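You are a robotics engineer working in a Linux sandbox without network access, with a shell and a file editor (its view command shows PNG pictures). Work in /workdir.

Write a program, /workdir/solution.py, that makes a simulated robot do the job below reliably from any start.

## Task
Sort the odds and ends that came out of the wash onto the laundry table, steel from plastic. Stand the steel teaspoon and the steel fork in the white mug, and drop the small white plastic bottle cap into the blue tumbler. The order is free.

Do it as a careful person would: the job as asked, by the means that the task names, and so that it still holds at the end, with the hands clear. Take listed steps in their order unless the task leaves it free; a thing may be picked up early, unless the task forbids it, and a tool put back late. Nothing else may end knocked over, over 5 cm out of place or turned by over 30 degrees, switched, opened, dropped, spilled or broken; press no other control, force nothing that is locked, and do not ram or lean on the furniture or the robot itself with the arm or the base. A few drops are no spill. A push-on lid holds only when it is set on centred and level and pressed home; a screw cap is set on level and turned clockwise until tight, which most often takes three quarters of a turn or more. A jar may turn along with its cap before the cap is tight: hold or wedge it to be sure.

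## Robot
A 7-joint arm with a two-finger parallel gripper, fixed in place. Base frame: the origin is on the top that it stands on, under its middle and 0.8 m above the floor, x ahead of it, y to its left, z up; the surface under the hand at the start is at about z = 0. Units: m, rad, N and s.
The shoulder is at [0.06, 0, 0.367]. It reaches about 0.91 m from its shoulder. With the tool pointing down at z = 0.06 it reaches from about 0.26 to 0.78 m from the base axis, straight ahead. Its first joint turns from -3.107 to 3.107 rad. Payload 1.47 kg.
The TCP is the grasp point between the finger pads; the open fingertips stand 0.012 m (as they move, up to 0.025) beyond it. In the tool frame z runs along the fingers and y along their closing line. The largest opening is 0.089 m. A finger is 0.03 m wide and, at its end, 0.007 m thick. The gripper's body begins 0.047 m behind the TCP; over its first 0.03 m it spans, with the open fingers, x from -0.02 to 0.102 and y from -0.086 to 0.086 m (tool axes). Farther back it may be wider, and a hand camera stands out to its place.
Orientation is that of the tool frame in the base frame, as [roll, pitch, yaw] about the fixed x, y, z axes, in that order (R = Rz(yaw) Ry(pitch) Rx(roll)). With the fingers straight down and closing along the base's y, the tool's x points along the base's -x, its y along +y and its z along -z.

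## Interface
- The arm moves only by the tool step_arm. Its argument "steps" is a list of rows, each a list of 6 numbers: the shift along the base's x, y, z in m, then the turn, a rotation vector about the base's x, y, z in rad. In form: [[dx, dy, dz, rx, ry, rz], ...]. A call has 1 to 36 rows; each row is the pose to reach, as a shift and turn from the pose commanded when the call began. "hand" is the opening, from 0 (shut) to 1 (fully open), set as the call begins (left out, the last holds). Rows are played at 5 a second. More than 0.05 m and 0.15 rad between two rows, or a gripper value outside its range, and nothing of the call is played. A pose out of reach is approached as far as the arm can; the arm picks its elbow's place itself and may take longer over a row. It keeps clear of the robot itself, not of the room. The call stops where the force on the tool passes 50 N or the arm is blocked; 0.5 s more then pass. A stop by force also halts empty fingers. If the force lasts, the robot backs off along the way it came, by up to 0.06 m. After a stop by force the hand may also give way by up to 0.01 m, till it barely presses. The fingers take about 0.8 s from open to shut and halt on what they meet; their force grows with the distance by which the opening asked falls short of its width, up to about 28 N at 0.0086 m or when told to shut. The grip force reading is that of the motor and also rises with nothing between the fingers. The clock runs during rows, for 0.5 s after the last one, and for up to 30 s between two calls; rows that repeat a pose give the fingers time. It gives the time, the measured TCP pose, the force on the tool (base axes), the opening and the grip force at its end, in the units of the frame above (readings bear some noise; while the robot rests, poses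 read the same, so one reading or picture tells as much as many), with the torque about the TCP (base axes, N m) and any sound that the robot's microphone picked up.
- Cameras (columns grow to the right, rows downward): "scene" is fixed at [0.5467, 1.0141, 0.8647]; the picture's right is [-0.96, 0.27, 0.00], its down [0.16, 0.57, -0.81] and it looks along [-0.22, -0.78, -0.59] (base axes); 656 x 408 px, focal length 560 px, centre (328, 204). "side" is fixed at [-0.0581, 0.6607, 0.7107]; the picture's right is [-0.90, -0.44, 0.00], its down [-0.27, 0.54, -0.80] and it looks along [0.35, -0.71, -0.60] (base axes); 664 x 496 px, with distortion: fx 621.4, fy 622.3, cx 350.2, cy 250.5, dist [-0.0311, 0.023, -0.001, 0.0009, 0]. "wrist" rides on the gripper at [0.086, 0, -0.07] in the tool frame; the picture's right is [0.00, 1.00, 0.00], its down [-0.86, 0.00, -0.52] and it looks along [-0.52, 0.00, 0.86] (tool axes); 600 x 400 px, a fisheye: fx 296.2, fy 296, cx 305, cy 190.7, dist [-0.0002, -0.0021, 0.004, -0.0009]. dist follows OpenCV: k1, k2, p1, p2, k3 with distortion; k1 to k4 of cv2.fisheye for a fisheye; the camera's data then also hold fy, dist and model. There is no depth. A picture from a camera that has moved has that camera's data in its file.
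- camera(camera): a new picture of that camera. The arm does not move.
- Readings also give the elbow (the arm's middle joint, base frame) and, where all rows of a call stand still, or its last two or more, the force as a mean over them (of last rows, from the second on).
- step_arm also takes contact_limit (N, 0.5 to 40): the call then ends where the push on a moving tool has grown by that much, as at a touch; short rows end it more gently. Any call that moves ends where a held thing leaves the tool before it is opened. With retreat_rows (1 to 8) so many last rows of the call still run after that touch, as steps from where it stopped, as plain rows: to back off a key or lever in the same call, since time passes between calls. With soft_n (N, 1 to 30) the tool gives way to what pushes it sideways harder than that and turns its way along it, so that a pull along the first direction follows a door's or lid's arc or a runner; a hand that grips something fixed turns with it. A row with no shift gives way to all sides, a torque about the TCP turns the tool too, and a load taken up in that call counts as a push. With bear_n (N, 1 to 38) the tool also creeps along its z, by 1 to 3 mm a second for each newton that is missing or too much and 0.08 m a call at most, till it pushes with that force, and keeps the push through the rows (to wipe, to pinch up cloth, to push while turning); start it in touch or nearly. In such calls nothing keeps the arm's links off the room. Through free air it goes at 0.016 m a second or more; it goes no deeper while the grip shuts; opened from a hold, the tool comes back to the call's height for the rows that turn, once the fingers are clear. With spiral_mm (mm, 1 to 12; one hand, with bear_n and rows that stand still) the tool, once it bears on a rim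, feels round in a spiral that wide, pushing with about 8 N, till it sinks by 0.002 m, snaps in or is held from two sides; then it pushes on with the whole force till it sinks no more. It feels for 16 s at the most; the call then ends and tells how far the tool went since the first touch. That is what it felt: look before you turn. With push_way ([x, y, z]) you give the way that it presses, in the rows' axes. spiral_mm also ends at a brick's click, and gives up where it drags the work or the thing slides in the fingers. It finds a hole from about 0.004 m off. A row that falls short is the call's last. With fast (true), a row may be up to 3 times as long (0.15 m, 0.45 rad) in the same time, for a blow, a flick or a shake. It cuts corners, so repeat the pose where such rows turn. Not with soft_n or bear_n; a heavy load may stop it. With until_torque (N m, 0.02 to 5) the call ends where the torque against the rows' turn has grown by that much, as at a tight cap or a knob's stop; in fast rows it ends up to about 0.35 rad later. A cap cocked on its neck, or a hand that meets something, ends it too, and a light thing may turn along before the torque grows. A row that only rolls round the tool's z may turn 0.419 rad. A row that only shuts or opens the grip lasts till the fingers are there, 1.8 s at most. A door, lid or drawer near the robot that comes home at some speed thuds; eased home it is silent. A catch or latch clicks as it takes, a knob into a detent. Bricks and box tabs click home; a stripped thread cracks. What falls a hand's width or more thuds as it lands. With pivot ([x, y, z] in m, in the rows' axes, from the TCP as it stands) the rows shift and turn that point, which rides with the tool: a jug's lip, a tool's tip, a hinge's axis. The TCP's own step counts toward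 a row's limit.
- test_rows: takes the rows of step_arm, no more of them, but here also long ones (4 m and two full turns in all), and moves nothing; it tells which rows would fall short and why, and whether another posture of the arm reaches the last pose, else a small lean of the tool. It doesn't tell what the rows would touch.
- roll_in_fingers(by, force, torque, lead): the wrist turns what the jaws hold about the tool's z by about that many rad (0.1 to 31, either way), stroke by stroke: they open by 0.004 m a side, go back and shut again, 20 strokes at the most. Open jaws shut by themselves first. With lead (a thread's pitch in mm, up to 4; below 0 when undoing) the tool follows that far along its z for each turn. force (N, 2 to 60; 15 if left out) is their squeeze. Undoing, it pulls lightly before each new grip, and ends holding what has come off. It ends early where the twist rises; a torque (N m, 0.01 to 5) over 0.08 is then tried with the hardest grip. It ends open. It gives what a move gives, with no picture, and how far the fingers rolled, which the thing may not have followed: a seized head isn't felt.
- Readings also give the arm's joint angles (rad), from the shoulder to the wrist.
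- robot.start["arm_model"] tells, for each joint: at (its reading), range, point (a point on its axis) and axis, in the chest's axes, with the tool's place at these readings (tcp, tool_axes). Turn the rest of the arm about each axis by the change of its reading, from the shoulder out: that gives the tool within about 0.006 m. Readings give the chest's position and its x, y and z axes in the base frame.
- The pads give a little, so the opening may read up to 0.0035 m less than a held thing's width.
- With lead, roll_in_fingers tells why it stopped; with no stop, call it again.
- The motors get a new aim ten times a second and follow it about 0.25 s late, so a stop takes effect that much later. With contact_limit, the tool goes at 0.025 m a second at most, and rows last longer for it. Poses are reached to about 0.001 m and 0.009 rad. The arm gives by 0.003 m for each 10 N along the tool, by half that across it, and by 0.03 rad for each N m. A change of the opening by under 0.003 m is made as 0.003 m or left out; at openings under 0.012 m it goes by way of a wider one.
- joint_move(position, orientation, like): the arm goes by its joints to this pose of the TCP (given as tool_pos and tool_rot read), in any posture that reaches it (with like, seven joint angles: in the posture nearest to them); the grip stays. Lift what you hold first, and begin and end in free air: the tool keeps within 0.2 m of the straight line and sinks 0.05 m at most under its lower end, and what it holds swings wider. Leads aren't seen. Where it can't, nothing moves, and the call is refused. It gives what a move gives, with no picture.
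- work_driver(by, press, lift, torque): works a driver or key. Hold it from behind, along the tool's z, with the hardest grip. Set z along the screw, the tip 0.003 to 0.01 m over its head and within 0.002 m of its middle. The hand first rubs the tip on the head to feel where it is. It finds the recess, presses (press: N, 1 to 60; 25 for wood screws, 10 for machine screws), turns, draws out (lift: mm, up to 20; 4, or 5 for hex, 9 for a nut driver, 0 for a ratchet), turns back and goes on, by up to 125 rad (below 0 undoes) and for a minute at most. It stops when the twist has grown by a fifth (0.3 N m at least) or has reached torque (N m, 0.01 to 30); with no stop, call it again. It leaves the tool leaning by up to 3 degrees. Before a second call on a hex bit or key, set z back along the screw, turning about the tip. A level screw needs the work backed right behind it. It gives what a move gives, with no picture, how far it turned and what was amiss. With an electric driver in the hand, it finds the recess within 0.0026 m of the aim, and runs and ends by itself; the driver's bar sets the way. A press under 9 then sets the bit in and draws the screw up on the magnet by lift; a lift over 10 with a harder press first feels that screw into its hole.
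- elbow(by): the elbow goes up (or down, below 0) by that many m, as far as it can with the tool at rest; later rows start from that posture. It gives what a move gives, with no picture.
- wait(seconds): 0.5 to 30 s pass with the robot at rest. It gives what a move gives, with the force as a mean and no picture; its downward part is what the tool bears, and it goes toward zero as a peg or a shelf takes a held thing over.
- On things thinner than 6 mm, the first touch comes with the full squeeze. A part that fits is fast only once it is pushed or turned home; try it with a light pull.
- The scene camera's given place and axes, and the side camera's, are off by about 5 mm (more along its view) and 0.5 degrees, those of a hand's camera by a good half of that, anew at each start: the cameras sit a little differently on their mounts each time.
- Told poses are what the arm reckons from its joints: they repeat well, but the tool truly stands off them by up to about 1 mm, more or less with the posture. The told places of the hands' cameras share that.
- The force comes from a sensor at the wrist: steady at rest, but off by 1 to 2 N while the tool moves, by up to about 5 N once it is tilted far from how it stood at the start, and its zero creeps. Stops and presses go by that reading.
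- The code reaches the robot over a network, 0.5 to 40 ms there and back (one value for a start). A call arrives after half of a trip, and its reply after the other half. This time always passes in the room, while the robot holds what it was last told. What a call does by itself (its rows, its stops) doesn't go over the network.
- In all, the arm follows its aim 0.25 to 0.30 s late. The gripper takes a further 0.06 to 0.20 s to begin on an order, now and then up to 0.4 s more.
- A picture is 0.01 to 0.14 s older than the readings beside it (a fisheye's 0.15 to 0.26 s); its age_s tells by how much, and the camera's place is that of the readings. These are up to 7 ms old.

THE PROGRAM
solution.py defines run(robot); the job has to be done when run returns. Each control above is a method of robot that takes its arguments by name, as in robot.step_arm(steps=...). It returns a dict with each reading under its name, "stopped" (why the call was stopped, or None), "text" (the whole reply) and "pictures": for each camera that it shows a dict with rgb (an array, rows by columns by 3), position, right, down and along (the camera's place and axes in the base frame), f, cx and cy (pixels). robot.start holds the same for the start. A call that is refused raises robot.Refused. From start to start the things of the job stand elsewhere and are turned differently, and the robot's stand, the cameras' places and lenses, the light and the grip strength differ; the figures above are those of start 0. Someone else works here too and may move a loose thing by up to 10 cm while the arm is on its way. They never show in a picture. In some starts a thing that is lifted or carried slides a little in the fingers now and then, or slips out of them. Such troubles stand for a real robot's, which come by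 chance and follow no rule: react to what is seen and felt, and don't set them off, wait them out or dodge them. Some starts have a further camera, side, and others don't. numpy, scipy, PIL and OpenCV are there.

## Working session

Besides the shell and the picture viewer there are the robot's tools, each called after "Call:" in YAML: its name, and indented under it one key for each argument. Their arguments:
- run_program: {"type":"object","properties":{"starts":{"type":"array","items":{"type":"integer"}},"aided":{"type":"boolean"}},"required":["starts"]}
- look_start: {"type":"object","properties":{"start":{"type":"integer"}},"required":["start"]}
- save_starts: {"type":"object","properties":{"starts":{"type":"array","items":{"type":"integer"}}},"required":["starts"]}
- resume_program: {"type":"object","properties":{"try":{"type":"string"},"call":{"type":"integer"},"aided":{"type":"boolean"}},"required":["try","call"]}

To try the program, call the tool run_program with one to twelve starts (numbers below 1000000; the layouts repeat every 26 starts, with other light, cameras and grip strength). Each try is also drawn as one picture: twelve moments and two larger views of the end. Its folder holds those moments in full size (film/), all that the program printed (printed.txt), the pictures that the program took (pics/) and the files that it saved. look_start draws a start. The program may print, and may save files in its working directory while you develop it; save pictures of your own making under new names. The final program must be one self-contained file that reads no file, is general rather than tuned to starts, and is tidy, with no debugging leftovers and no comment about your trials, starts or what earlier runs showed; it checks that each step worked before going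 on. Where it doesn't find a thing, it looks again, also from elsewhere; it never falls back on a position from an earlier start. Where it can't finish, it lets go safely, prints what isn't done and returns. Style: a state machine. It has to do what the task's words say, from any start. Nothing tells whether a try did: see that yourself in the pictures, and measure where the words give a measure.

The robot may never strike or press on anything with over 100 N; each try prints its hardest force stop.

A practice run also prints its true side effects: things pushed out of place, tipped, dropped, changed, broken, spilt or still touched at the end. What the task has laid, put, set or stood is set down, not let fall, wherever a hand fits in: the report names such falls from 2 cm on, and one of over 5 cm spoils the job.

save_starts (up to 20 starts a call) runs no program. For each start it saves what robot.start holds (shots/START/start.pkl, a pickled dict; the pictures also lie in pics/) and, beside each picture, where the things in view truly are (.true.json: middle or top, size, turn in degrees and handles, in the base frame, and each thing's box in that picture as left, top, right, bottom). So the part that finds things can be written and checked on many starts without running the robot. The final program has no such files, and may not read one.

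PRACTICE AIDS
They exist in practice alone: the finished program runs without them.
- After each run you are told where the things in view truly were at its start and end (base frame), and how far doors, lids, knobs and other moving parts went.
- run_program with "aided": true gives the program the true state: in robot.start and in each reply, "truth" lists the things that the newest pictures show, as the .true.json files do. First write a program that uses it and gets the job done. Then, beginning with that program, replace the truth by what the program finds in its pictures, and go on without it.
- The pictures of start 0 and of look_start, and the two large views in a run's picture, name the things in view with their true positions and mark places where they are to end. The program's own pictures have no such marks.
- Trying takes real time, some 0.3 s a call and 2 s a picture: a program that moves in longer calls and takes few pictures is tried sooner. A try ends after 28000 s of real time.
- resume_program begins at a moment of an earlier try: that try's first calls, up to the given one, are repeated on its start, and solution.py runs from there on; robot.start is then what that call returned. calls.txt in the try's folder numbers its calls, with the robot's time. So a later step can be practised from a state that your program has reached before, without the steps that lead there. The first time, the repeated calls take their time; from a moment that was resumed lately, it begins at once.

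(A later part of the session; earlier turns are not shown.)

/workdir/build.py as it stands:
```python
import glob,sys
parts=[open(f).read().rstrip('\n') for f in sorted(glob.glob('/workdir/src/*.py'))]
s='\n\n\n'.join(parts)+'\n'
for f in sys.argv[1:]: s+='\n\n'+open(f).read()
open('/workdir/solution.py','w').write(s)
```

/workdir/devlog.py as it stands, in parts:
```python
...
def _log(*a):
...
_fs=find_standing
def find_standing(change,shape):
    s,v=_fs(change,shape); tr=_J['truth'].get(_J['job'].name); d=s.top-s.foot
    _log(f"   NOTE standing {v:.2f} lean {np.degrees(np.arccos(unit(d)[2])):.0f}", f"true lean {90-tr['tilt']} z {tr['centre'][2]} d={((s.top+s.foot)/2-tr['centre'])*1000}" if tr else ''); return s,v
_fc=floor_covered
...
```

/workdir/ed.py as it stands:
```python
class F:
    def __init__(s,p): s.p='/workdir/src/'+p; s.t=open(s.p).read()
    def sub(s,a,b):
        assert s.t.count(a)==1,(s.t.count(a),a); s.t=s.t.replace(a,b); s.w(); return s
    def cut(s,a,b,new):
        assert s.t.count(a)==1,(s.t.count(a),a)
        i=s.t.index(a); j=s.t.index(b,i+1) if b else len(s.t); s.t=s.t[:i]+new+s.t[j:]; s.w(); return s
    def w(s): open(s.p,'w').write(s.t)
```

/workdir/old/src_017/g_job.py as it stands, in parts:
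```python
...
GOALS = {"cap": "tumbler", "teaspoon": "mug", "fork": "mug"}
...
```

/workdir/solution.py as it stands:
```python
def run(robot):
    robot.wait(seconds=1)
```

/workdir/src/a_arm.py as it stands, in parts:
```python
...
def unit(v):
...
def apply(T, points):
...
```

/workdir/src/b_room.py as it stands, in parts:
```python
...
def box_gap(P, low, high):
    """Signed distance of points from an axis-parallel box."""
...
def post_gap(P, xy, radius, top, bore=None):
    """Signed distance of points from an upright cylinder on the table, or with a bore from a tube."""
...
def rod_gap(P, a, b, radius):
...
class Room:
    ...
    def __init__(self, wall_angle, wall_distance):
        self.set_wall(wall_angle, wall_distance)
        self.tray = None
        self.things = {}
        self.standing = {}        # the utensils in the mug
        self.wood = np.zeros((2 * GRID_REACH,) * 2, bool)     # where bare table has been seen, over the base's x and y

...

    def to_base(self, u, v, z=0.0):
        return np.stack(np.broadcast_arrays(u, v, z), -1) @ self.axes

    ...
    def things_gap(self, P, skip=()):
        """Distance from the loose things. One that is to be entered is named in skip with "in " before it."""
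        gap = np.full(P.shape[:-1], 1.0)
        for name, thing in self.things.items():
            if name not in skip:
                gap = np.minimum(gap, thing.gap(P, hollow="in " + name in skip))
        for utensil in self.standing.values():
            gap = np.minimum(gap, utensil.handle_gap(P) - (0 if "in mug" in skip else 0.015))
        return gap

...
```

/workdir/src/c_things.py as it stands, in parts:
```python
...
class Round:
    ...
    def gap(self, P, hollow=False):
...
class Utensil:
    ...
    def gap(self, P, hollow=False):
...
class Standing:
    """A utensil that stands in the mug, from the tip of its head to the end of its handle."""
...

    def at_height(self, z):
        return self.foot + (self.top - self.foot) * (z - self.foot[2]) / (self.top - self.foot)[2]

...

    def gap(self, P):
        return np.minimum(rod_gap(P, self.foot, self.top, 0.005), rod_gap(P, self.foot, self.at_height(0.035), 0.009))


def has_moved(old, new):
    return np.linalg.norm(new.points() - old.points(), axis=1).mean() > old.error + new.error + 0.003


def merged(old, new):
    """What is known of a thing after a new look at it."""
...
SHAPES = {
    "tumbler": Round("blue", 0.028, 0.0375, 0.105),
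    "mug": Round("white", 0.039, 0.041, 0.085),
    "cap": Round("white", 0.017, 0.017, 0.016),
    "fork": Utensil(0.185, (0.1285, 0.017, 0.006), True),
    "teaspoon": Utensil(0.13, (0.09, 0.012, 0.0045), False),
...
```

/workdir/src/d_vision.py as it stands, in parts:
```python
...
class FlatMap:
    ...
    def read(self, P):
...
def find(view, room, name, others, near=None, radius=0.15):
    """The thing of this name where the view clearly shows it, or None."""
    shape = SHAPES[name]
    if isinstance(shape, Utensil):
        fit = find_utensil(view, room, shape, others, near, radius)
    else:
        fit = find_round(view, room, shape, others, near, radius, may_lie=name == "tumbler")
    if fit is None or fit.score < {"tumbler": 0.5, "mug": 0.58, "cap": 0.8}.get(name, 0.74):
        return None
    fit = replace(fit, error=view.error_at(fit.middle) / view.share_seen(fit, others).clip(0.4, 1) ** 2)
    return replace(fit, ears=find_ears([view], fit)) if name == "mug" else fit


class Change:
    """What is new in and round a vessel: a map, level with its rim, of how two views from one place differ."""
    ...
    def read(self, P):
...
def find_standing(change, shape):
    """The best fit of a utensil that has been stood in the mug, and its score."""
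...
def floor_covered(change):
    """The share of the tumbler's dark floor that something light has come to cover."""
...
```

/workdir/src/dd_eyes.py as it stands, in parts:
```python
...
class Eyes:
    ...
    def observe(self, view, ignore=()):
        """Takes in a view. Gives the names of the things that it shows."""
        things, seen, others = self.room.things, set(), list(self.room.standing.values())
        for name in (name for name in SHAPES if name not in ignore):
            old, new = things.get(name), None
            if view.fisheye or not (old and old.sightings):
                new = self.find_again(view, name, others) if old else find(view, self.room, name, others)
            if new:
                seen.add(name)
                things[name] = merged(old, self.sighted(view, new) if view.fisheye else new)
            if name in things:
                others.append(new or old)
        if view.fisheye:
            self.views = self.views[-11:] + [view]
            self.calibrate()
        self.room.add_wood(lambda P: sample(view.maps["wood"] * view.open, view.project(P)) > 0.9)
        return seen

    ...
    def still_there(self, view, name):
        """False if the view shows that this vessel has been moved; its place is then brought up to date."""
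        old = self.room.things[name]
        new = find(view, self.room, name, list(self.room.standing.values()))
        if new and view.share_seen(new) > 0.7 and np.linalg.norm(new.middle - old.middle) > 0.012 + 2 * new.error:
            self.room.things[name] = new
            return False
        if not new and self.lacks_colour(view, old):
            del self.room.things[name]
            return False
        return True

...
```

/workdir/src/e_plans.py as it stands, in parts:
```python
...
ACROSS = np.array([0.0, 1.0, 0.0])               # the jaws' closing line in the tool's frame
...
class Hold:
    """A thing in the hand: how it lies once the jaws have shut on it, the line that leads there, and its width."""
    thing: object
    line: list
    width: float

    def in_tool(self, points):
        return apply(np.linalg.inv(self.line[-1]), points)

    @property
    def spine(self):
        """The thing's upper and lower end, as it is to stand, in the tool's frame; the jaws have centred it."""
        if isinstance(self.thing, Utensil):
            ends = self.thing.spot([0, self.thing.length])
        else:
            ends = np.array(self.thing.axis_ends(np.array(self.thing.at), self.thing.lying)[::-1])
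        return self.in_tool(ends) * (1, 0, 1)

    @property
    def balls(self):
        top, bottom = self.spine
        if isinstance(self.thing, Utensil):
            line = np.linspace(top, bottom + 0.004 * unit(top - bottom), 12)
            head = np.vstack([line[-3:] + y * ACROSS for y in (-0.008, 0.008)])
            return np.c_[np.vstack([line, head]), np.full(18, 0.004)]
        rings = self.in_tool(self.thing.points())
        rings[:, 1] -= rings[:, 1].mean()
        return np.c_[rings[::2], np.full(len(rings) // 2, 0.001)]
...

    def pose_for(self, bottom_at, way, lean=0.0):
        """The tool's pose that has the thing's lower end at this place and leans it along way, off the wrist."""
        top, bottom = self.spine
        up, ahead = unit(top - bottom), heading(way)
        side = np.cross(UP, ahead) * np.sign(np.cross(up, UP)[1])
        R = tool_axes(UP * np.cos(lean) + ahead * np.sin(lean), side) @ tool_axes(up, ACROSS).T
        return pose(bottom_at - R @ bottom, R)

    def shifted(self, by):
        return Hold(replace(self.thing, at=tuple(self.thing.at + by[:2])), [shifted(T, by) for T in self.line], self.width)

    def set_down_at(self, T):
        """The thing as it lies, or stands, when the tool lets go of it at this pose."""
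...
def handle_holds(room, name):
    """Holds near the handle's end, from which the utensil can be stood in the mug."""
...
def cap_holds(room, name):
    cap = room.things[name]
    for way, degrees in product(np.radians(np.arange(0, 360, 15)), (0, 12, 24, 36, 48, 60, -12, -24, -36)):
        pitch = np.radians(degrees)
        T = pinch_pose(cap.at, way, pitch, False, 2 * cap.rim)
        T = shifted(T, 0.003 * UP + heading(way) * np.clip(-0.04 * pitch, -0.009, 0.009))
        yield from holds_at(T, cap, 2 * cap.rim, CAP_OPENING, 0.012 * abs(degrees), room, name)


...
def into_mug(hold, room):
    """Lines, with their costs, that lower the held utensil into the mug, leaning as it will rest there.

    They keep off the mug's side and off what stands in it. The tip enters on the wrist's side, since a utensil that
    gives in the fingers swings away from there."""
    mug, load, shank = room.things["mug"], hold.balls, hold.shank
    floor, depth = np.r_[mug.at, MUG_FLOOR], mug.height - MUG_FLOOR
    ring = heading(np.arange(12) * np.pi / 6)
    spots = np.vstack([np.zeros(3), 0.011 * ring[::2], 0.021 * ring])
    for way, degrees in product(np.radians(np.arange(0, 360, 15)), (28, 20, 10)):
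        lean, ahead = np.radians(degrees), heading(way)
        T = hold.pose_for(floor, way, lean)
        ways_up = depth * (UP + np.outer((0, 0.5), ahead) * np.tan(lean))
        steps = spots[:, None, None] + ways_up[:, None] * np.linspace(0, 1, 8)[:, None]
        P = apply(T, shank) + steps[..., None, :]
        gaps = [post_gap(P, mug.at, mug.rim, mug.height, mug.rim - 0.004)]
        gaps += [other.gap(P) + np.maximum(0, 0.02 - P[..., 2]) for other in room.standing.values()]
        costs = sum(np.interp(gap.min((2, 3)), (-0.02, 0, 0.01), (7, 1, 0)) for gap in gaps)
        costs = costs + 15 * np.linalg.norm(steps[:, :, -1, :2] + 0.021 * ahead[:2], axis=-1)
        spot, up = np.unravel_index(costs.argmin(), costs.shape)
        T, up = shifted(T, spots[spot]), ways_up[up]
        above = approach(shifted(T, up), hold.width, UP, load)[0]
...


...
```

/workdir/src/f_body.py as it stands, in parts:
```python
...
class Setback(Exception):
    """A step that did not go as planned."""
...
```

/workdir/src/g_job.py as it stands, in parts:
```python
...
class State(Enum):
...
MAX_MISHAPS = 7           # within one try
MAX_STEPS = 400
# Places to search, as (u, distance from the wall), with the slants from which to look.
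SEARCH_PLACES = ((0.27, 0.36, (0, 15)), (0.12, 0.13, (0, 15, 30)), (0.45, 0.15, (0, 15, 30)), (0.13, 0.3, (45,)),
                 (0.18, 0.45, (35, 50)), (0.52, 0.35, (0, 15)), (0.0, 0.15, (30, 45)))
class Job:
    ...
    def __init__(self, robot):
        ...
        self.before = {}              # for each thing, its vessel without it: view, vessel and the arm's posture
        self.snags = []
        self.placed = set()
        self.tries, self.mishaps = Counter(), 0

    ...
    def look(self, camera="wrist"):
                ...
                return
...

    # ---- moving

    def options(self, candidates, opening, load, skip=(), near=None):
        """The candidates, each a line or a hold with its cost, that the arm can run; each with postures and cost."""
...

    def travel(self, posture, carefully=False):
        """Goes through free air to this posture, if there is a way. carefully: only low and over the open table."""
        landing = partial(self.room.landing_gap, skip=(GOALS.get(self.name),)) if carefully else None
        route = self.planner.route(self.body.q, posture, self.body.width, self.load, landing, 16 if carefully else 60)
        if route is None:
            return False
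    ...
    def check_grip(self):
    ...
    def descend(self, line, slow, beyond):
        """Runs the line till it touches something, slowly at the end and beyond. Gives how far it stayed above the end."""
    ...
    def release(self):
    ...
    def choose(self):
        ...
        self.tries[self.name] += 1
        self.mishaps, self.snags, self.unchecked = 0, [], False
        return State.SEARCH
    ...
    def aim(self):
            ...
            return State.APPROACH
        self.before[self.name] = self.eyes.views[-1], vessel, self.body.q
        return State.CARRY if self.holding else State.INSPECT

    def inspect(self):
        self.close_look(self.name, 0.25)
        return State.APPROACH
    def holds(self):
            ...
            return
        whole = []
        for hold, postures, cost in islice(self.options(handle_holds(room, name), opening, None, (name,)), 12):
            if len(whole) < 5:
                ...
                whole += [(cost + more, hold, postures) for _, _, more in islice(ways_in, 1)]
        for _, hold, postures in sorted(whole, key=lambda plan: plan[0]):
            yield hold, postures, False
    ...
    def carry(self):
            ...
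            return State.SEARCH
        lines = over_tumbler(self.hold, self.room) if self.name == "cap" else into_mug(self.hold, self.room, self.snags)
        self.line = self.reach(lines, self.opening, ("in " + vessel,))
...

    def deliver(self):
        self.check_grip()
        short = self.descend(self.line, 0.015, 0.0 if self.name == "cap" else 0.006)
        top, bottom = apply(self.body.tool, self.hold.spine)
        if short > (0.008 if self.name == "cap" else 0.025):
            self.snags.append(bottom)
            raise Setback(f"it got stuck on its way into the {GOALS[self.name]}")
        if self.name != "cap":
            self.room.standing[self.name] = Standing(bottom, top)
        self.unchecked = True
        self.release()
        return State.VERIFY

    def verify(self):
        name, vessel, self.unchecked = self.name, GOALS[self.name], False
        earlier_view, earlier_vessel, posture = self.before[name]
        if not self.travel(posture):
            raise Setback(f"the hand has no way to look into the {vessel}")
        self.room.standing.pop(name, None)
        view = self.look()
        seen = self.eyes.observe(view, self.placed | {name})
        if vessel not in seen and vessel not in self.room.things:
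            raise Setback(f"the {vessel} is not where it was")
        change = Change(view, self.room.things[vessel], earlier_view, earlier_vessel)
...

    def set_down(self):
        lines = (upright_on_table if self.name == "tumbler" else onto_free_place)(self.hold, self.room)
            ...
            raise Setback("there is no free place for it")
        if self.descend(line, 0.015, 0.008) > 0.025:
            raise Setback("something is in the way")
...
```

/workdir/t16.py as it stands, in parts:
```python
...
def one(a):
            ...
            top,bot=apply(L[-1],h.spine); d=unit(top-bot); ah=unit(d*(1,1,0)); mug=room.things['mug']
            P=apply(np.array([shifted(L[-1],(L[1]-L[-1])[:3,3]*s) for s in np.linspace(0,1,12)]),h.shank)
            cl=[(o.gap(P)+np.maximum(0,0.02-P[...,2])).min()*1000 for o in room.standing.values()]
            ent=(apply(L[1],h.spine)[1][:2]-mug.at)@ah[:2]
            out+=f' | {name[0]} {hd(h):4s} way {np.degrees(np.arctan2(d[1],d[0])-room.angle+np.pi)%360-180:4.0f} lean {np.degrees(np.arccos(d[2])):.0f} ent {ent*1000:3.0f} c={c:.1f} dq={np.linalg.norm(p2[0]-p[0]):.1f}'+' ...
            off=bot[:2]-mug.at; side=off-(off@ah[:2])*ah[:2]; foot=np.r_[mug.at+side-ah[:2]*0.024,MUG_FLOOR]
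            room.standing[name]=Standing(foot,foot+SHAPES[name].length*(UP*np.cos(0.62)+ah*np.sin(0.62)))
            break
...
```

```bash
cd /workdir; cat > p1.py <<'EOF'
from ed import F
F('e_plans.py').cut('''    @property
    def shank(self):''','    def pose_for','''    @property
    def shank(self):
        """Points on the part of a utensil that enters the mug: as it was taken, and as it may have sagged."""
        top, bottom = self.spine
        share = np.linspace(0, 0.1, 15)[:, None] / self.thing.length
        half = np.where(share < 0.3, 0.012, 0.004)
        points = np.array([bottom + (top - bottom) * share + side * half * ACROSS for side in (-1, -0.5, 0, 0.5, 1)])
        sag = -UP @ self.line[-1][:3, :3] * 0.09 * self.thing.length * (1 - share)
        return np.array([points, points + sag]).reshape(2, -1, 3)

''').cut('''        steps = spots[:, None, None]''','''        spot, up = ''','''        steps = spots[:, None, None] + ways_up[:, None] * shares[:, None]
        P = apply(T, shank) + steps[:, :, :, None, None]
        gaps = [post_gap(P, mug.at, mug.rim, mug.height, mug.rim - 0.004)]
        gaps += [other.gap(P) for other in room.standing.values()]
        risks = [np.interp(gap.min(-1), (-0.002, 0.003, 0.01), (3, 1, 0)) * harm[:, None] for gap in gaps]
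        costs = sum(risk.max(2) @ (1, 0.3) for risk in risks)
        costs += 15 * np.linalg.norm(steps[:, :, -1] * (1, 1, 0) + 0.021 * ahead, axis=-1)
''').sub('''    for way, degrees in product(np.radians(np.arange(0, 360, 15)), (28, 20, 10)):''','''    shares = np.linspace(0, 1, 9)
    harm = np.interp(shares * depth, (0.01, 0.035), (0.1, 1))      # a touch close over the floor does little
    for way, degrees in product(np.radians(np.arange(0, 360, 15)), (28, 20, 10)):''')
F('c_things.py').cut('''    def gap(self, P):
        return np.minimum(rod_gap(P, self.foot''','def has_moved','''    def gap(self, P):
        along, length = unit(self.top - self.foot), np.linalg.norm(self.top - self.foot)
        across = unit(np.cross(UP, along) + 1e-9)
        Q = (P - self.foot) @ np.array([along, across, np.cross(along, across)]).T
        return np.minimum(box_gap(Q, (0, -0.012, -0.002), (0.3 * length, 0.012, 0.002)),
                          box_gap(Q, (0, -0.005, -0.002), (length, 0.005, 0.002)))


''')
EOF
python p1.py; python - <<'EOF'
s=open('/workdir/t16.py').read()
a=s.index("            P=apply(np.array([shifted"); b=s.index("            ent=")
s=s[:a]+"""            S=np.linspace(0,1,17); P=np.array([apply(shifted(L[-1],(L[1]-L[-1])[:3,3]*s),h.shank) for s in S])
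            cl=[o.gap(P).min(-1) for o in room.standing.values()]
            cl=[f'{g[4:,0].min()*1000:.0f} touch at {(S*79)[g[:,0]<0.002].max(initial=0):.0f}/{(S*79)[g[:,1]<0.002].max(initial=0):.0f}' for g in cl]
"""+s[b:]
s=s.replace("clear {x:.0f}","clear {x}")
open('/workdir/t16.py','w').write(s)
EOF
OMP_NUM_THREADS=1 timeout 570 python t16.py f
```

```text
 0 f: | f 0A   way   45 lean 28 ent -21 c=0.8 dq=2.0 shift | t 0B   way   45 lean 20 ent -21 c=2.0 dq=3.2 clear 7 touch at 10/30 [11s]
 1 f: | f 30A  way  -14 lean 10 ent -21 c=1.2 dq=2.4 | t 0B   way  -15 lean 20 ent -21 c=1.7 dq=2.1 clear 7 touch at 10/30 [7s]
 2 f: | f 30A  way  105 lean 28 ent -21 c=0.8 dq=1.7 | t 0B   way  105 lean 20 ent -21 c=1.8 dq=2.6 clear 7 touch at 10/30 [9s]
 3 f: | f 0A   way  -30 lean 20 ent -21 c=1.3 dq=3.8 | t 0B   way  -30 lean 20 ent -21 c=1.9 dq=1.9 clear 7 touch at 10/30 [8s]
 4 f: shift | f 0A   way   45 lean 20 ent -21 c=0.8 dq=1.8 | t 10B  way   45 lean 20 ent -21 c=2.0 dq=2.1 clear 7 touch at 10/30 [10s]
 5 f: | f 0A   way    0 lean 20 ent -21 c=1.0 dq=2.4 | t 10A  way    0 lean 20 ent -21 c=2.3 dq=2.7 clear 7 touch at 10/30 [7s]
 6 f: | f 0A   way    0 lean 20 ent -21 c=0.9 dq=2.1 | t 0A   way  -60 lean 10 ent -21 c=2.3 dq=2.8 clear 4 touch at 10/40 [9s]
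 7 f: shift | f 0A   way   45 lean 28 ent -21 c=0.8 dq=2.2 shift | t 0B   way  -15 lean 10 ent -21 c=2.3 dq=2.8 clear 4 touch at 10/40 [13s]
 8 f: | f 10A  way   44 lean 28 ent -21 c=1.1 dq=3.2 | t 10B  way   74 lean 20 ent -21 c=2.0 dq=1.9 clear 4 touch at 15/35 [10s]
 9 f: | f 10A  way   45 lean 28 ent -20 c=0.9 dq=1.8 | t 20A  way   60 lean 20 ent -21 c=1.6 dq=2.0 clear 6 touch at 10/30 [10s]
10 f: | f 0B   way  -30 lean 20 ent -21 c=0.8 dq=1.9 shift | t 10A  way  -30 lean 20 ent -21 c=1.9 dq=3.4 clear 7 touch at 10/30 [11s]
11 f: | f 30A  way  -15 lean 28 ent -21 c=0.8 dq=2.0 shift | t 0B   way  -15 lean 20 ent -21 c=1.8 dq=2.3 clear 7 touch at 10/30 [12s]
12 f: | f 20A  way  -61 lean 28 ent -21 c=1.0 dq=2.7 shift | t 0B   way  -61 lean 20 ent -21 c=2.3 dq=2.8 clear 7 touch at 10/30 [11s]
13 f: | f 10A  way   45 lean 28 ent -21 c=0.6 dq=1.4 | t -10B way   30 lean 20 ent -20 c=2.2 dq=2.1 clear 5 touch at 15/35 [9s]
14 f: | f 0B   way    0 lean 28 ent -21 c=0.9 dq=2.3 | t 20A  way    0 lean 20 ent -21 c=1.9 dq=3.0 clear 7 touch at 10/30 [10s]
15 f: | f 0A   way  -15 lean 28 ent -21 c=0.8 dq=2.0 shift | t 0B   way  -15 lean 20 ent -21 c=1.6 dq=1.8 clear 7 touch at 10/30 [12s]
16 f: | f -10A way   30 lean 28 ent -21 c=1.1 dq=2.8 | t 0A   way   30 lean 20 ent -21 c=2.0 dq=2.6 clear 7 touch at 10/30 [10s]
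17 f: | f 10A  way   15 lean 20 ent -21 c=0.9 dq=2.1 shift | t 0B   way   15 lean 20 ent -21 c=1.9 dq=2.8 clear 7 touch at 10/30 [11s]
18 f: | f 0B   way   15 lean 20 ent -21 c=1.7 dq=3.0 | t 0B   way   15 lean 20 ent -21 c=1.9 dq=2.5 clear 7 touch at 10/30 [8s]
19 f: | f 0A   way   46 lean 28 ent -21 c=0.5 dq=1.3 | t 0A   way   46 lean 20 ent -21 c=1.5 dq=1.8 clear 7 touch at 10/30 [9s]
20 f: | f 0A   way   60 lean 28 ent -21 c=0.6 dq=1.5 | t 10B  way   60 lean 20 ent -21 c=2.2 dq=3.1 clear 7 touch at 10/30 [9s]
21 f: | f 40B  way   30 lean 20 ent -21 c=0.8 dq=1.5 | t 0B   way  -30 lean 10 ent -21 c=2.3 dq=2.9 clear 4 touch at 10/40 [8s]
22 f: | f 10A  way   45 lean 28 ent -21 c=0.6 dq=1.3 | t -10B way  -45 lean 10 ent -21 c=2.4 dq=2.8 clear 4 touch at 0/49 [9s]
23 f: | f 0A   way  -31 lean 10 ent -21 c=1.1 dq=2.5 shift | t 0B   way  -31 lean 20 ent -21 c=1.8 dq=3.0 clear 7 touch at 10/30 [10s]
24 f: | f 10B  way  -75 lean 28 ent -21 c=1.1 dq=3.3 | t 20A  way  -75 lean 20 ent -21 c=1.8 dq=2.9 clear 7 touch at 10/30 [10s]
25 f: | f -10B way  -16 lean 28 ent -21 c=1.1 dq=3.2 | t 30A  way  -16 lean 20 ent -21 c=1.8 dq=2.5 clear 7 touch at 10/30 [11s]
```

```bash
cd /workdir; cat > p1.py <<'EOF'
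from ed import F
F('e_plans.py').sub('''        gaps += [other.gap(P) for other in room.standing.values()]
''','''        gaps += [other.gap(P) for other in room.in_mug]
''').sub('''        spot, up = np.unravel''','''        costs += sum(0.6 * (unit((other.top - other.foot)[:2]) @ ahead[:2] > 0.93) for other in room.in_mug)
        spot, up = np.unravel''').sub('''    They keep off the mug's side and off what stands in it. The tip enters on the wrist's side, since a utensil that
    gives in the fingers swings away from there."""''','''    They keep off the mug's side and off what stands in it, and leave the handles apart. The tip enters on the wrist's
    side, since a utensil that gives in the fingers swings away from there."""''').sub('''    @property
    def cover(self):''','''    @property
    def sag(self):
        """How far the lower end swings, in the tool's frame, if the thing gives a little in the fingers."""
        return -0.09 * np.linalg.norm(np.subtract(*self.spine)) * self.line[-1][2, :3]

    @property
    def sagging_balls(self):
        top, bottom = self.spine
        return np.vstack([self.balls, np.c_[np.linspace(top, bottom + 1.6 * self.sag, 6), np.full(6, 0.006)]])

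    @property
    def cover(self):''').sub('''        sag = -UP @ self.line[-1][:3, :3] * 0.09 * self.thing.length * (1 - share)
        return np.array([points, points + sag]).reshape(2, -1, 3)''','''        return np.array([points, points + self.sag * (1 - share)]).reshape(2, -1, 3)''').sub('''    for way, degrees in product(np.radians(np.arange(0, 360, 15)), (0, 12, 24, 36, 48, 60, -12, -24, -36)):
''','''    ways = np.radians(np.arange(0, 360, 15)) if cap.lying is None else cap.lying + np.radians([0, 180, 10, -10, 170, 190])
    for way, degrees in product(ways, (0, 12, 24, 36, 48, 60, -12, -24, -36)):
''')
F('b_room.py').sub('''        self.standing = {}        # the utensils in the mug
''','''        self.standing = {}        # the utensils in the mug, from its middle
''').sub('''    def to_base(self''','''    @property
    def in_mug(self):
        return [utensil.shifted(self.things["mug"].grip_spot) for utensil in self.standing.values() if "mug" in self.things]

    def to_base(self''').sub('for utensil in self.standing.values():','for utensil in self.in_mug:')
F('c_things.py').sub('''    def at_height(self, z):''','''    def shifted(self, by):
        return Standing(self.foot + by, self.top + by)

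    def at_height(self, z):''')
F('dd_eyes.py').sub('set(), list(self.room.standing.values())','set(), self.room.in_mug').sub('name, list(self.room.standing.values()))','name, self.room.in_mug)')
F('d_vision.py').sub('may_lie=name == "tumbler")','may_lie=name != "mug")')
F('g_job.py').sub('''        self.snags = []
''','').sub('self.mishaps, self.snags, self.unchecked = 0, [], False','self.mishaps, self.unchecked = 0, False').sub('into_mug(self.hold, self.room, self.snags)','into_mug(self.hold, self.room)').sub('''        route = self.planner.route(self.body.q, posture, self.body.width, self.load, landing, 16 if carefully else 60)
''','''        load = self.hold.sagging_balls if self.holding else None
        route = self.planner.route(self.body.q, posture, self.body.width, load, landing, 16 if carefully else 60)
''').sub('''    # ---- moving
''','''    def look_inside(self, name):
        """Whether this thing is to be seen in its vessel, from where that was seen without it."""
        vessel, room = GOALS[name], self.room
        earlier_view, earlier_vessel, posture = self.before[name]
        if not self.travel(posture):
            raise Setback(f"the hand has no way to look into the {vessel}")
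        view = self.look()
        self.eyes.observe(view, self.placed | {name})
        if vessel not in room.things:
            raise Setback(f"the {vessel} is not where it was")
        change = Change(view, room.things[vessel], earlier_view, earlier_vessel)
        if name == "cap":
            return floor_covered(change) > 0.12
        standing, score = find_standing(change, SHAPES[name])
        if score > 0.45:
            room.standing[name] = standing.shifted(-room.things[vessel].grip_spot)
        return score > 0.45

    # ---- moving
''').sub('''        self.before[self.name] = self.eyes.views[-1], vessel, self.body.q
''','''        self.before[self.name] = self.eyes.views[-1], vessel, self.body.q
        for other in self.placed & self.room.standing.keys():
            if not self.holding and (self.tries[self.name] > 1 or has_moved(self.before[other][1], vessel)):
                self.look_inside(other)
''').cut('''    def deliver(self):''','''    def set_down(self):''','''    def deliver(self):
        self.check_grip()
        short = self.descend(self.line, 0.015, 0.0 if self.name == "cap" else 0.006)
        if short > MAX_FALL[self.name]:
            self.shifting = True
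            raise Setback(f"it got stuck on its way into the {GOALS[self.name]}")
        if self.name != "cap":
            top, bottom = apply(self.body.tool, self.hold.spine) - self.room.things["mug"].grip_spot
            self.room.standing[self.name] = Standing(bottom, top)
        self.unchecked = True
        self.release()
        return State.VERIFY

    def verify(self):
        self.unchecked = False
        if not self.look_inside(self.name):
            self.room.standing.pop(self.name, None)
            raise Setback(f"it is not to be seen in the {GOALS[self.name]}")
        self.room.things.pop(self.name, None)
        self.placed.add(self.name)
        return State.CHOOSE

''').sub('''        if self.descend(line, 0.015, 0.008) > 0.025:''','''        if self.descend(line, 0.015, 0.008) > (0.02 if isinstance(self.hold.thing, Round) else 0.045):''').sub('''MAX_STEPS = 400
''','''MAX_STEPS = 400
MAX_FALL = {"cap": 0.008, "fork": 0.024, "teaspoon": 0.035}      # how far short of its line's end each may be let go
''').cut('''        whole = []
''','''        for _, hold, postures in sorted(whole''','''        whole, tilts = [], []
        for hold, postures, cost in islice(self.options(handle_holds(room, name), opening, None, (name,)), 60):
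            tilt = hold.line[-1][:3, :3]
            if len(whole) < 6 and not any(np.allclose(tilt, other) for other in tilts):
                tilts.append(tilt)
                ways_in = self.options(into_mug(hold, room), opening, hold.balls, (name, "in mug"), postures[0])
                whole += [(cost + more, hold, postures) for _, _, more in islice(ways_in, 1)]
''')
EOF
python p1.py; sed -i 's/for o in room.standing.values()\]/for o in room.in_mug]/; s/(UP\*np.cos(0.62)+ah\*np.sin(0.62)))/(UP*np.cos(0.62)+ah*np.sin(0.62))).shifted(-mug.grip_spot)/' t16.py
python - <<'EOF'
s=open('/workdir/devlog.py').read()
s=s.replace("s,v=_fs(change,shape); tr=_J['truth'].get(_J['job'].name)","s,v=_fs(change,shape); tr=_J['truth'].get('fork' if shape.tines else 'teaspoon')")
s=s.replace("""_log(f"   NOTE standing {v:.2f} lean""","""_log(f"   NOTE standing {'fork' if shape.tines else 'spoon'} {v:.2f} lean""")
open('/workdir/devlog.py','w').write(s)
EOF
OMP_NUM_THREADS=1 timeout 570 python t16.py f | cut -c1-160
```

```text
 0 f: | f 0A   way   45 lean 28 ent -21 c=0.8 dq=2.1 shift | t 0B   way  -15 lean 10 ent -21 c=2.2 dq=2.2 clear 4 touch at 10/40 [12s]
 1 f: | f 30A  way  -14 lean 10 ent -21 c=1.2 dq=2.4 | t 0B   way  -44 lean 10 ent -21 c=2.1 dq=2.3 clear 4 touch at 15/35 [9s]
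 2 f: | f 30A  way  135 lean 28 ent -21 c=0.8 dq=2.0 | t 0A   way  105 lean 20 ent -21 c=2.5 dq=3.0 clear 4 touch at 15/35 [12s]
 3 f: | f 0A   way    0 lean 20 ent -21 c=1.2 dq=2.6 | t 0B   way  -30 lean 20 ent -21 c=2.3 dq=1.9 clear 4 touch at 15/35 [7s]
 4 f: shift | f 0A   way   45 lean 20 ent -21 c=0.8 dq=1.9 | t 10B  way   15 lean 20 ent -21 c=2.2 dq=2.9 clear 4 touch at 15/35 [10s]
 5 f: | f 0A   way    0 lean 20 ent -21 c=1.0 dq=2.4 | t -10A way  -60 lean 10 ent -21 c=2.5 dq=3.7 clear 4 touch at 10/40 [8s]
 6 f: | f 0A   way   45 lean 28 ent -20 c=1.0 dq=1.6 | t 0B   way   75 lean 20 ent -20 c=2.4 dq=3.5 clear 5 touch at 10/30 [9s]
 7 f: shift | f 0A   way   45 lean 28 ent -21 c=0.8 dq=2.1 shift | t 0B   way  -15 lean 10 ent -21 c=2.3 dq=2.8 clear 4 touch at 10/40 [15s]
 8 f: | f 10A  way   44 lean 28 ent -21 c=1.0 dq=3.2 | t 10B  way   74 lean 20 ent -21 c=2.1 dq=2.0 clear 4 touch at 15/35 [10s]
 9 f: | f 10A  way   45 lean 28 ent -20 c=0.9 dq=1.7 | t 20A  way   60 lean 20 ent -21 c=2.3 dq=2.0 clear 6 touch at 10/30 [12s]
10 f: | f 0B   way  -30 lean 20 ent -21 c=0.8 dq=1.9 shift | t 0B   way  -60 lean 20 ent -21 c=2.4 dq=3.4 clear 4 touch at 15/35 [12s]
11 f: | f 30A  way  -45 lean 28 ent -21 c=0.8 dq=2.2 shift | t 0B   way  -75 lean 20 ent -21 c=2.2 dq=2.6 clear 4 touch at 15/35 [14s]
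12 f: | f 20A  way  -61 lean 28 ent -21 c=0.9 dq=2.7 shift | t 10A  way  -31 lean 20 ent -21 c=2.2 dq=2.8 clear 4 touch at 15/35 [13s]
13 f: | f 10A  way   45 lean 28 ent -21 c=0.6 dq=1.4 | t -10B way   15 lean 20 ent -21 c=2.4 dq=2.2 clear 4 touch at 15/35 [8s]
14 f: | f 0B   way   30 lean 28 ent -21 c=0.9 dq=1.9 | t 20A  way    0 lean 20 ent -21 c=2.2 dq=2.9 clear 4 touch at 15/35 [12s]
15 f: | f 0A   way  -15 lean 28 ent -21 c=0.8 dq=1.9 shift | t 0B   way  -15 lean 20 ent -21 c=2.2 dq=2.0 clear 7 touch at 10/30 [13s]
16 f: | f -10A way  120 lean 28 ent -21 c=1.3 dq=2.9 | t 0A   way  120 lean 10 ent -21 c=3.0 dq=3.5 clear 7 touch at 10/25 [11s]
17 f: | f 10A  way   15 lean 20 ent -21 c=0.9 dq=2.1 shift | t 0B   way  -15 lean 10 ent -21 c=2.2 dq=2.5 clear 4 touch at 15/35 [12s]
18 f: | f 0B   way   15 lean 20 ent -21 c=1.8 dq=3.2 | t 0B   way  -45 lean 10 ent -21 c=2.1 dq=2.0 clear 4 touch at 10/40 [8s]
19 f: | f 0A   way   46 lean 28 ent -21 c=0.5 dq=1.3 | t 0A   way   46 lean 20 ent -21 c=2.1 dq=1.8 clear 7 touch at 10/30 [10s]
20 f: | f 0A   way   60 lean 28 ent -21 c=0.6 dq=1.5 | t 10B  way   30 lean 20 ent -21 c=2.9 dq=5.3 clear 4 touch at 15/35 [6s]
21 f: | f 40B  way   30 lean 20 ent -21 c=0.8 dq=1.5 | t 0B   way  -30 lean 10 ent -21 c=2.3 dq=2.9 clear 4 touch at 10/40 [9s]
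22 f: | f 10A  way   45 lean 28 ent -21 c=0.6 dq=1.3 | t -10B way  -45 lean 10 ent -21 c=2.4 dq=3.1 clear 4 touch at 0/49 [6s]
23 f: | f 0A   way  -31 lean 10 ent -21 c=1.1 dq=2.5 shift | t 0B   way   -1 lean 10 ent -21 c=2.3 dq=2.9 clear 4 touch at 15/35 [11s]
24 f: | f 10B  way  -75 lean 28 ent -21 c=1.1 dq=3.3 | t 20A  way  -45 lean 20 ent -21 c=2.3 dq=2.7 clear 4 touch at 15/35 [11s]
25 f: | f -10B way  -16 lean 28 ent -21 c=1.1 dq=3.2 | t 30A  way  -46 lean 20 ent -21 c=2.1 dq=2.8 clear 4 touch at 15/35 [10s]
```

```bash
cd /workdir; python build.py devlog.py
```

```text
(no output)
```

Call:
run_program:
  starts: [14,15,16,17,18,19]
  aided: true

```text
start 14: the program ran to its end; ended at 728 s after 535 calls; force stops 0; side effects: none; picture: runs/025_start14/film.png
truly, at the start (base frame, m): teaspoon middle [0.189, -0.179, 0.002], turned -173.0 degrees; fork middle [0.215, -0.07, 0.002], turned -157.0 degrees; bottle cap middle [0.172, -0.28, 0.008], turned 18.0 degrees; plastic tumbler middle [0.393, 0.004, 0.053], turned -114.0 degrees
truly, at the end (base frame, m): teaspoon middle [0.387, -0.261, 0.061], turned 30.0 degrees; mug top [0.39, -0.259, 0.004], turned -93.0 degrees; fork middle [0.361, -0.261, 0.08], turned -5.0 degrees; bottle cap middle [0.394, 0.006, 0.012], turned 86.0 degrees; plastic tumbler middle [0.393, 0.004, 0.053], turned -114.0 degrees; enamel mug middle [0.389, -0.274, 0.043], turned -93.0 degrees
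truly, parts that move: peg jaw turns from 0 (shut) to 18 (open) degrees: -0 at the start, -0 to -0 on the way, -0 at the end; peg jaw turns from 0 (shut) to 18 (open) degrees: -0 at the start, -0 to -0 on the way, -0 at the end; peg jaw turns from 0 (shut) to 18 (open) degrees: -0 at the start, -0 to -0 on the way, -0 at the end; peg jaw turns from 0 (shut) to 18 (open) degrees: -0 at the start, -0 to -0 on the way, -0 at the end; peg jaw turns from 0 (shut) to 18 (open) degrees: -0 at the start, -0 to -0 on the way, -0 at the end; peg jaw turns from 0 (shut) to 18 (open) degrees: -0 at the start, -0 to -0 on the way, -0 at the end; peg jaw turns from 0 (shut) to 18 (open) degrees: -0 at the start, -0 to -0 on the way, -0 at the end; peg jaw turns from 0 (shut) to 18 (open) degrees: -0 at the start, -0 to -0 on the way, -0 at the end
teaspoon, deliver: it slipped out of the fingers
teaspoon, verify: it is not to be seen in the mug
teaspoon, inspect: the teaspoon is not where it was
teaspoon, verify: it is not to be seen in the mug
Not done: the teaspoon was not seen to be in the mug.

start 15: the program ran to its end; ended at 678 s after 437 calls; force stops 0; side effects: none; picture: runs/025_start15/film.png
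truly, at the start (base frame, m): teaspoon middle [0.192, 0.074, 0.002], turned 81.0 degrees; fork middle [0.301, -0.001, 0.002], turned 78.0 degrees; bottle cap middle [0.376, -0.205, 0.008], turned 102.0 degrees; plastic tumbler middle [0.19, 0.268, 0.053], turned 130.0 degrees; enamel mug middle [0.567, 0.088, 0.043], turned -116.0 degrees
truly, at the end (base frame, m): teaspoon middle [0.575, 0.096, 0.06], turned 123.0 degrees; fork middle [0.599, 0.086, 0.079], turned 169.0 degrees; plastic tumbler middle [0.19, 0.268, 0.053], turned 130.0 degrees; enamel mug middle [0.567, 0.087, 0.043], turned -117.0 degrees; peg jaw middle [0.157, -0.151, 0.009], turned to -0.0 degrees (shut 0.0, open 18.0); clothes peg middle [0.163, -0.157, 0.009], turned -132.0 degrees; clothes peg middle [0.178, -0.173, 0.009], turned 48.0 degrees; peg jaw middle [0.185, -0.179, 0.009], turned to -0.0 degrees (shut 0.0, open 18.0)
truly, parts that move: peg jaw turns from 0 (shut) to 18 (open) degrees: -0 at the start, -0 to -0 on the way, -0 at the end; peg jaw turns from 0 (shut) to 18 (open) degrees: -0 at the start, -0 to -0 on the way, -0 at the end; peg jaw turns from 0 (shut) to 18 (open) degrees: -0 at the start, -0 to -0 on the way, -0 at the end; peg jaw turns from 0 (shut) to 18 (open) degrees: -0 at the start, -0 to -0 on the way, -0 at the end; peg jaw turns from 0 (shut) to 18 (open) degrees: -0 at the start, -0 to -0 on the way, -0 at the end; peg jaw turns from 0 (shut) to 18 (open) degrees: -0 at the start, -0 to -0 on the way, -0 at the end; peg jaw turns from 0 (shut) to 18 (open) degrees: -0 at the start, -0 to -0 on the way, -0 at the end; peg jaw turns from 0 (shut) to 18 (open) degrees: -0 at the start, -0 to -0 on the way, -0 at the end
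cap, carry: the arm did not arrive: the held thing left the tool; the commanded pose is now the measured one
cap, search: the arm did not arrive: the held thing left the tool; the commanded pose is now the measured one
cap, verify: it is not to be seen in the tumbler
fork, grasp: the jaws shut to 0.0000 m, not to 0.0170 m

start 16: the program ran to its end; ended at 204 s after 124 calls; force stops 0; side effects: none; picture: runs/025_start16/film.png
truly, at the start (base frame, m): teaspoon middle [0.206, -0.096, 0.002], turned 151.0 degrees; mug top [0.402, -0.177, 0.004], turned -16.0 degrees; fork middle [0.171, -0.21, 0.002], turned -9.0 degrees; bottle cap middle [0.208, -0.357, 0.008], turned 93.0 degrees; plastic tumbler middle [0.377, 0.088, 0.053], turned -83.0 degrees; enamel mug middle [0.416, -0.181, 0.043], turned -16.0 degrees; pillowcase middle [0.703, -0.038, 0.009], its own corners [[0.54, -0.179, 0.009], [0.838, -0.182, 0.015], [0.855, 0.084, 0.009], [0.556, 0.088, 0.011]], 100% lying open
truly, at the end (base frame, m): teaspoon middle [0.404, -0.181, 0.062], turned 61.0 degrees; mug top [0.402, -0.177, 0.004], turned -17.0 degrees; fork middle [0.4, -0.205, 0.079], turned 94.0 degrees; plastic tumbler middle [0.375, 0.087, 0.053], turned -84.0 degrees; enamel mug middle [0.416, -0.181, 0.043], turned -17.0 degrees; peg jaw middle [0.004, -0.168, 0.009], turned to -0.0 degrees (shut 0.0, open 18.0); clothes peg middle [0.004, -0.177, 0.009], turned -177.0 degrees; clothes peg middle [0.004, -0.198, 0.009], turned 3.0 degrees; peg jaw middle [0.004, -0.207, 0.009], turned to -0.0 degrees (shut 0.0, open 18.0); clothes peg middle [0.004, -0.229, 0.009], turned 3.0 degrees
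truly, parts that move: peg jaw turns from 0 (shut) to 18 (open) degrees: -0 at the start, -0 to -0 on the way, -0 at the end; peg jaw turns from 0 (shut) to 18 (open) degrees: -0 at the start, -0 to -0 on the way, -0 at the end; peg jaw turns from 0 (shut) to 18 (open) degrees: -0 at the start, -0 to -0 on the way, -0 at the end; peg jaw turns from 0 (shut) to 18 (open) degrees: -0 at the start, -0 to -0 on the way, -0 at the end; peg jaw turns from 0 (shut) to 18 (open) degrees: -0 at the start, -0 to -0 on the way, -0 at the end; peg jaw turns from 0 (shut) to 18 (open) degrees: -0 at the start, -0 to -0 on the way, -0 at the end; peg jaw turns from 0 (shut) to 18 (open) degrees: -0 at the start, -0 to -0 on the way, -0 at the end; peg jaw turns from 0 (shut) to 18 (open) degrees: -0 at the start, -0 to -0 on the way, -0 at the end
teaspoon, deliver: it slipped out of the fingers
The cap is in the tumbler.
The fork is in the mug.
The teaspoon is in the mug.

start 17: the program ran to its end; ended at 464 s after 317 calls; force stops 0; side effects: none; picture: runs/025_start17/film.png
truly, at the start (base frame, m): teaspoon middle [0.115, -0.273, 0.002], turned -142.0 degrees; mug top [-0.013, -0.534, 0.004], turned -81.0 degrees; fork middle [0.001, -0.209, 0.002], turned 43.0 degrees; bottle cap middle [-0.218, -0.376, 0.008], turned 87.0 degrees; plastic tumbler middle [0.223, -0.203, 0.053], turned -148.0 degrees; enamel mug middle [-0.011, -0.549, 0.043], turned -81.0 degrees
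truly, at the end (base frame, m): teaspoon middle [-0.012, -0.539, 0.06], turned 117.0 degrees; fork middle [-0.006, -0.561, 0.081], turned 79.0 degrees; plastic tumbler middle [0.222, -0.202, 0.053], turned -148.0 degrees; enamel mug middle [-0.011, -0.549, 0.043], turned -81.0 degrees; clothes peg middle [-0.193, -0.128, 0.009], turned 138.0 degrees; clothes peg middle [-0.208, -0.143, 0.009], turned -42.0 degrees; peg jaw middle [-0.214, -0.15, 0.009], turned to -0.0 degrees (shut 0.0, open 18.0); peg jaw middle [-0.187, -0.121, 0.009], turned to -0.0 degrees (shut 0.0, open 18.0); clothes peg middle [-0.23, -0.165, 0.009], turned -42.0 degrees; peg jaw middle [-0.236, -0.172, 0.009], turned to -0.0 degrees (shut 0.0, open 18.0); peg jaw middle [-0.252, -0.187, 0.009], turned to -0.0 degrees (shut 0.0, open 18.0); clothes peg middle [-0.258, -0.194, 0.009], turned 139.0 degrees; clothes peg middle [-0.274, -0.209, 0.009], turned -41.0 degrees; peg jaw middle [-0.28, -0.215, 0.009], turned to -0.0 degrees (shut 0.0, open 18.0); clothes peg middle [-0.295, -0.231, 0.009], turned -48.0 degrees; peg jaw middle [-0.302, -0.237, 0.009], turned to -0.0 degrees (shut 0.0, open 18.0)
truly, parts that move: peg jaw turns from 0 (shut) to 18 (open) degrees: -0 at the start, -0 to -0 on the way, -0 at the end; peg jaw turns from 0 (shut) to 18 (open) degrees: -0 at the start, -0 to -0 on the way, -0 at the end; peg jaw turns from 0 (shut) to 18 (open) degrees: -0 at the start, -0 to -0 on the way, -0 at the end; peg jaw turns from 0 (shut) to 18 (open) degrees: -0 at the start, -0 to -0 on the way, -0 at the end; peg jaw turns from 0 (shut) to 18 (open) degrees: -0 at the start, -0 to -0 on the way, -0 at the end; peg jaw turns from 0 (shut) to 18 (open) degrees: -0 at the start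, -0 to -0 on the way, -0 at the end; peg jaw turns from 0 (shut) to 18 (open) degrees: -0 at the start, -0 to -0 on the way, -0 at the end; peg jaw turns from 0 (shut) to 18 (open) degrees: -0 at the start, -0 to -0 on the way, -0 at the end
fork, grasp: the jaws shut to 0.0000 m, not to 0.0170 m
teaspoon, verify: it is not to be seen in the mug
teaspoon, verify: it is not to be seen in the mug
The cap is in the tumbler.

start 18: the program ran to its end; ended at 381 s after 260 calls; force stops 0; side effects: none; picture: runs/025_start18/film.png
truly, at the start (base frame, m): teaspoon middle [0.359, 0.111, 0.002], turned 68.0 degrees; mug top [0.491, -0.076, 0.004], turned -121.0 degrees; fork middle [0.239, 0.035, 0.002], turned -13.0 degrees; bottle cap middle [0.342, -0.076, 0.008], turned 96.0 degrees; plastic tumbler middle [0.227, 0.326, 0.053], turned -170.0 degrees; enamel mug middle [0.483, -0.089, 0.043], turned -121.0 degrees
truly, at the end (base frame, m): teaspoon middle [0.492, -0.083, 0.06], turned 114.0 degrees; mug top [0.491, -0.077, 0.004], turned -122.0 degrees; fork middle [0.489, -0.108, 0.081], turned 68.0 degrees; plastic tumbler middle [0.227, 0.326, 0.053], turned -170.0 degrees; enamel mug middle [0.483, -0.09, 0.043], turned -122.0 degrees; peg jaw middle [0.185, -0.179, 0.009], turned to -0.0 degrees (shut 0.0, open 18.0); clothes peg middle [0.178, -0.173, 0.009], turned 48.0 degrees; clothes peg middle [0.163, -0.157, 0.009], turned -132.0 degrees; clothes peg middle [0.2, -0.195, 0.009], turned 48.0 degrees; peg jaw middle [0.157, -0.151, 0.009], turned to -0.0 degrees (shut 0.0, open 18.0); peg jaw middle [0.207, -0.201, 0.009], turned to -0.0 degrees (shut 0.0, open 18.0); peg jaw middle [0.222, -0.217, 0.009], turned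 to -0.0 degrees (shut 0.0, open 18.0); clothes peg middle [0.229, -0.223, 0.009], turned -131.0 degrees; clothes peg middle [0.244, -0.239, 0.009], turned 49.0 degrees; peg jaw middle [0.251, -0.245, 0.009], turned to -0.0 degrees (shut 0.0, open 18.0); clothes peg middle [0.266, -0.26, 0.009], turned 42.0 degrees
truly, parts that move: peg jaw turns from 0 (shut) to 18 (open) degrees: -0 at the start, -0 to -0 on the way, -0 at the end; peg jaw turns from 0 (shut) to 18 (open) degrees: -0 at the start, -0 to -0 on the way, -0 at the end; peg jaw turns from 0 (shut) to 18 (open) degrees: -0 at the start, -0 to -0 on the way, -0 at the end; peg jaw turns from 0 (shut) to 18 (open) degrees: -0 at the start, -0 to -0 on the way, -0 at the end; peg jaw turns from 0 (shut) to 18 (open) degrees: -0 at the start, -0 to -0 on the way, -0 at the end; peg jaw turns from 0 (shut) to 18 (open) degrees: -0 at the start, -0 to -0 on the way, -0 at the end; peg jaw turns from 0 (shut) to 18 (open) degrees: -0 at the start, -0 to -0 on the way, -0 at the end; peg jaw turns from 0 (shut) to 18 (open) degrees: -0 at the start, -0 to -0 on the way, -0 at the end
fork, grasp: the hand did not arrive: stopped in row 4: the held thing left the tool; the commanded pose is now the measured one
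fork, grasp: the hand did not arrive: stopped in row 5: the held thing left the tool; the commanded pose is now the measured one
fork, grasp: something is in the way
teaspoon, verify: it is not to be seen in the mug

start 19: the program ran to its end; ended at 229 s after 140 calls; force stops 0; side effects: none; picture: runs/025_start19/film.png
truly, at the start (base frame, m): teaspoon middle [0.001, -0.346, 0.002], turned 43.0 degrees; mug top [0.096, -0.616, 0.004], turned 134.0 degrees; fork middle [0.149, -0.391, 0.002], turned 116.0 degrees; bottle cap middle [0.019, -0.182, 0.008], turned -151.0 degrees; plastic tumbler middle [0.229, -0.117, 0.053], turned -41.0 degrees; enamel mug middle [0.085, -0.605, 0.043], turned 134.0 degrees
truly, at the end (base frame, m): teaspoon middle [0.111, -0.617, 0.061], turned 131.0 degrees; mug top [0.096, -0.615, 0.004], turned 134.0 degrees; fork middle [0.097, -0.642, 0.077], turned 94.0 degrees; bottle cap middle [0.233, -0.12, 0.012], turned -68.0 degrees; plastic tumbler middle [0.229, -0.117, 0.053], turned -41.0 degrees; peg jaw middle [-0.151, -0.157, 0.009], turned to -0.0 degrees (shut 0.0, open 18.0); clothes peg middle [-0.157, -0.163, 0.009], turned 138.0 degrees; clothes peg middle [-0.173, -0.178, 0.009], turned -42.0 degrees; peg jaw middle [-0.179, -0.185, 0.009], turned to -0.0 degrees (shut 0.0, open 18.0); clothes peg middle [-0.195, -0.2, 0.009], turned -42.0 degrees; peg jaw middle [-0.201, -0.207, 0.009], turned to -0.0 degrees (shut 0.0, open 18.0); peg jaw middle [-0.217, -0.222, 0.009], turned to -0.0 degrees (shut 0.0, open 18.0); clothes peg middle [-0.223, -0.229, 0.009], turned 139.0 degrees; clothes peg middle [-0.239, -0.244, 0.009], turned -41.0 degrees; peg jaw middle [-0.244, -0.251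, 0.009], turned to -0.0 degrees (shut 0.0, open 18.0); clothes peg middle [-0.26, -0.266, 0.009], turned -48.0 degrees
truly, parts that move: peg jaw turns from 0 (shut) to 18 (open) degrees: -0 at the start, -0 to -0 on the way, -0 at the end; peg jaw turns from 0 (shut) to 18 (open) degrees: -0 at the start, -0 to -0 on the way, -0 at the end; peg jaw turns from 0 (shut) to 18 (open) degrees: -0 at the start, -0 to -0 on the way, -0 at the end; peg jaw turns from 0 (shut) to 18 (open) degrees: -0 at the start, -0 to -0 on the way, -0 at the end; peg jaw turns from 0 (shut) to 18 (open) degrees: -0 at the start, -0 to -0 on the way, -0 at the end; peg jaw turns from 0 (shut) to 18 (open) degrees: -0 at the start, -0 to -0 on the way, -0 at the end; peg jaw turns from 0 (shut) to 18 (open) degrees: -0 at the start, -0 to -0 on the way, -0 at the end; peg jaw turns from 0 (shut) to 18 (open) degrees: -0 at the start, -0 to -0 on the way, -0 at the end
fork, grasp: the hand did not arrive: stopped in row 9: the held thing left the tool; the commanded pose is now the measured one
teaspoon, carry: the arm did not arrive: the held thing left the tool; the commanded pose is now the measured one
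The cap is in the tumbler.
The fork is in the mug.
```

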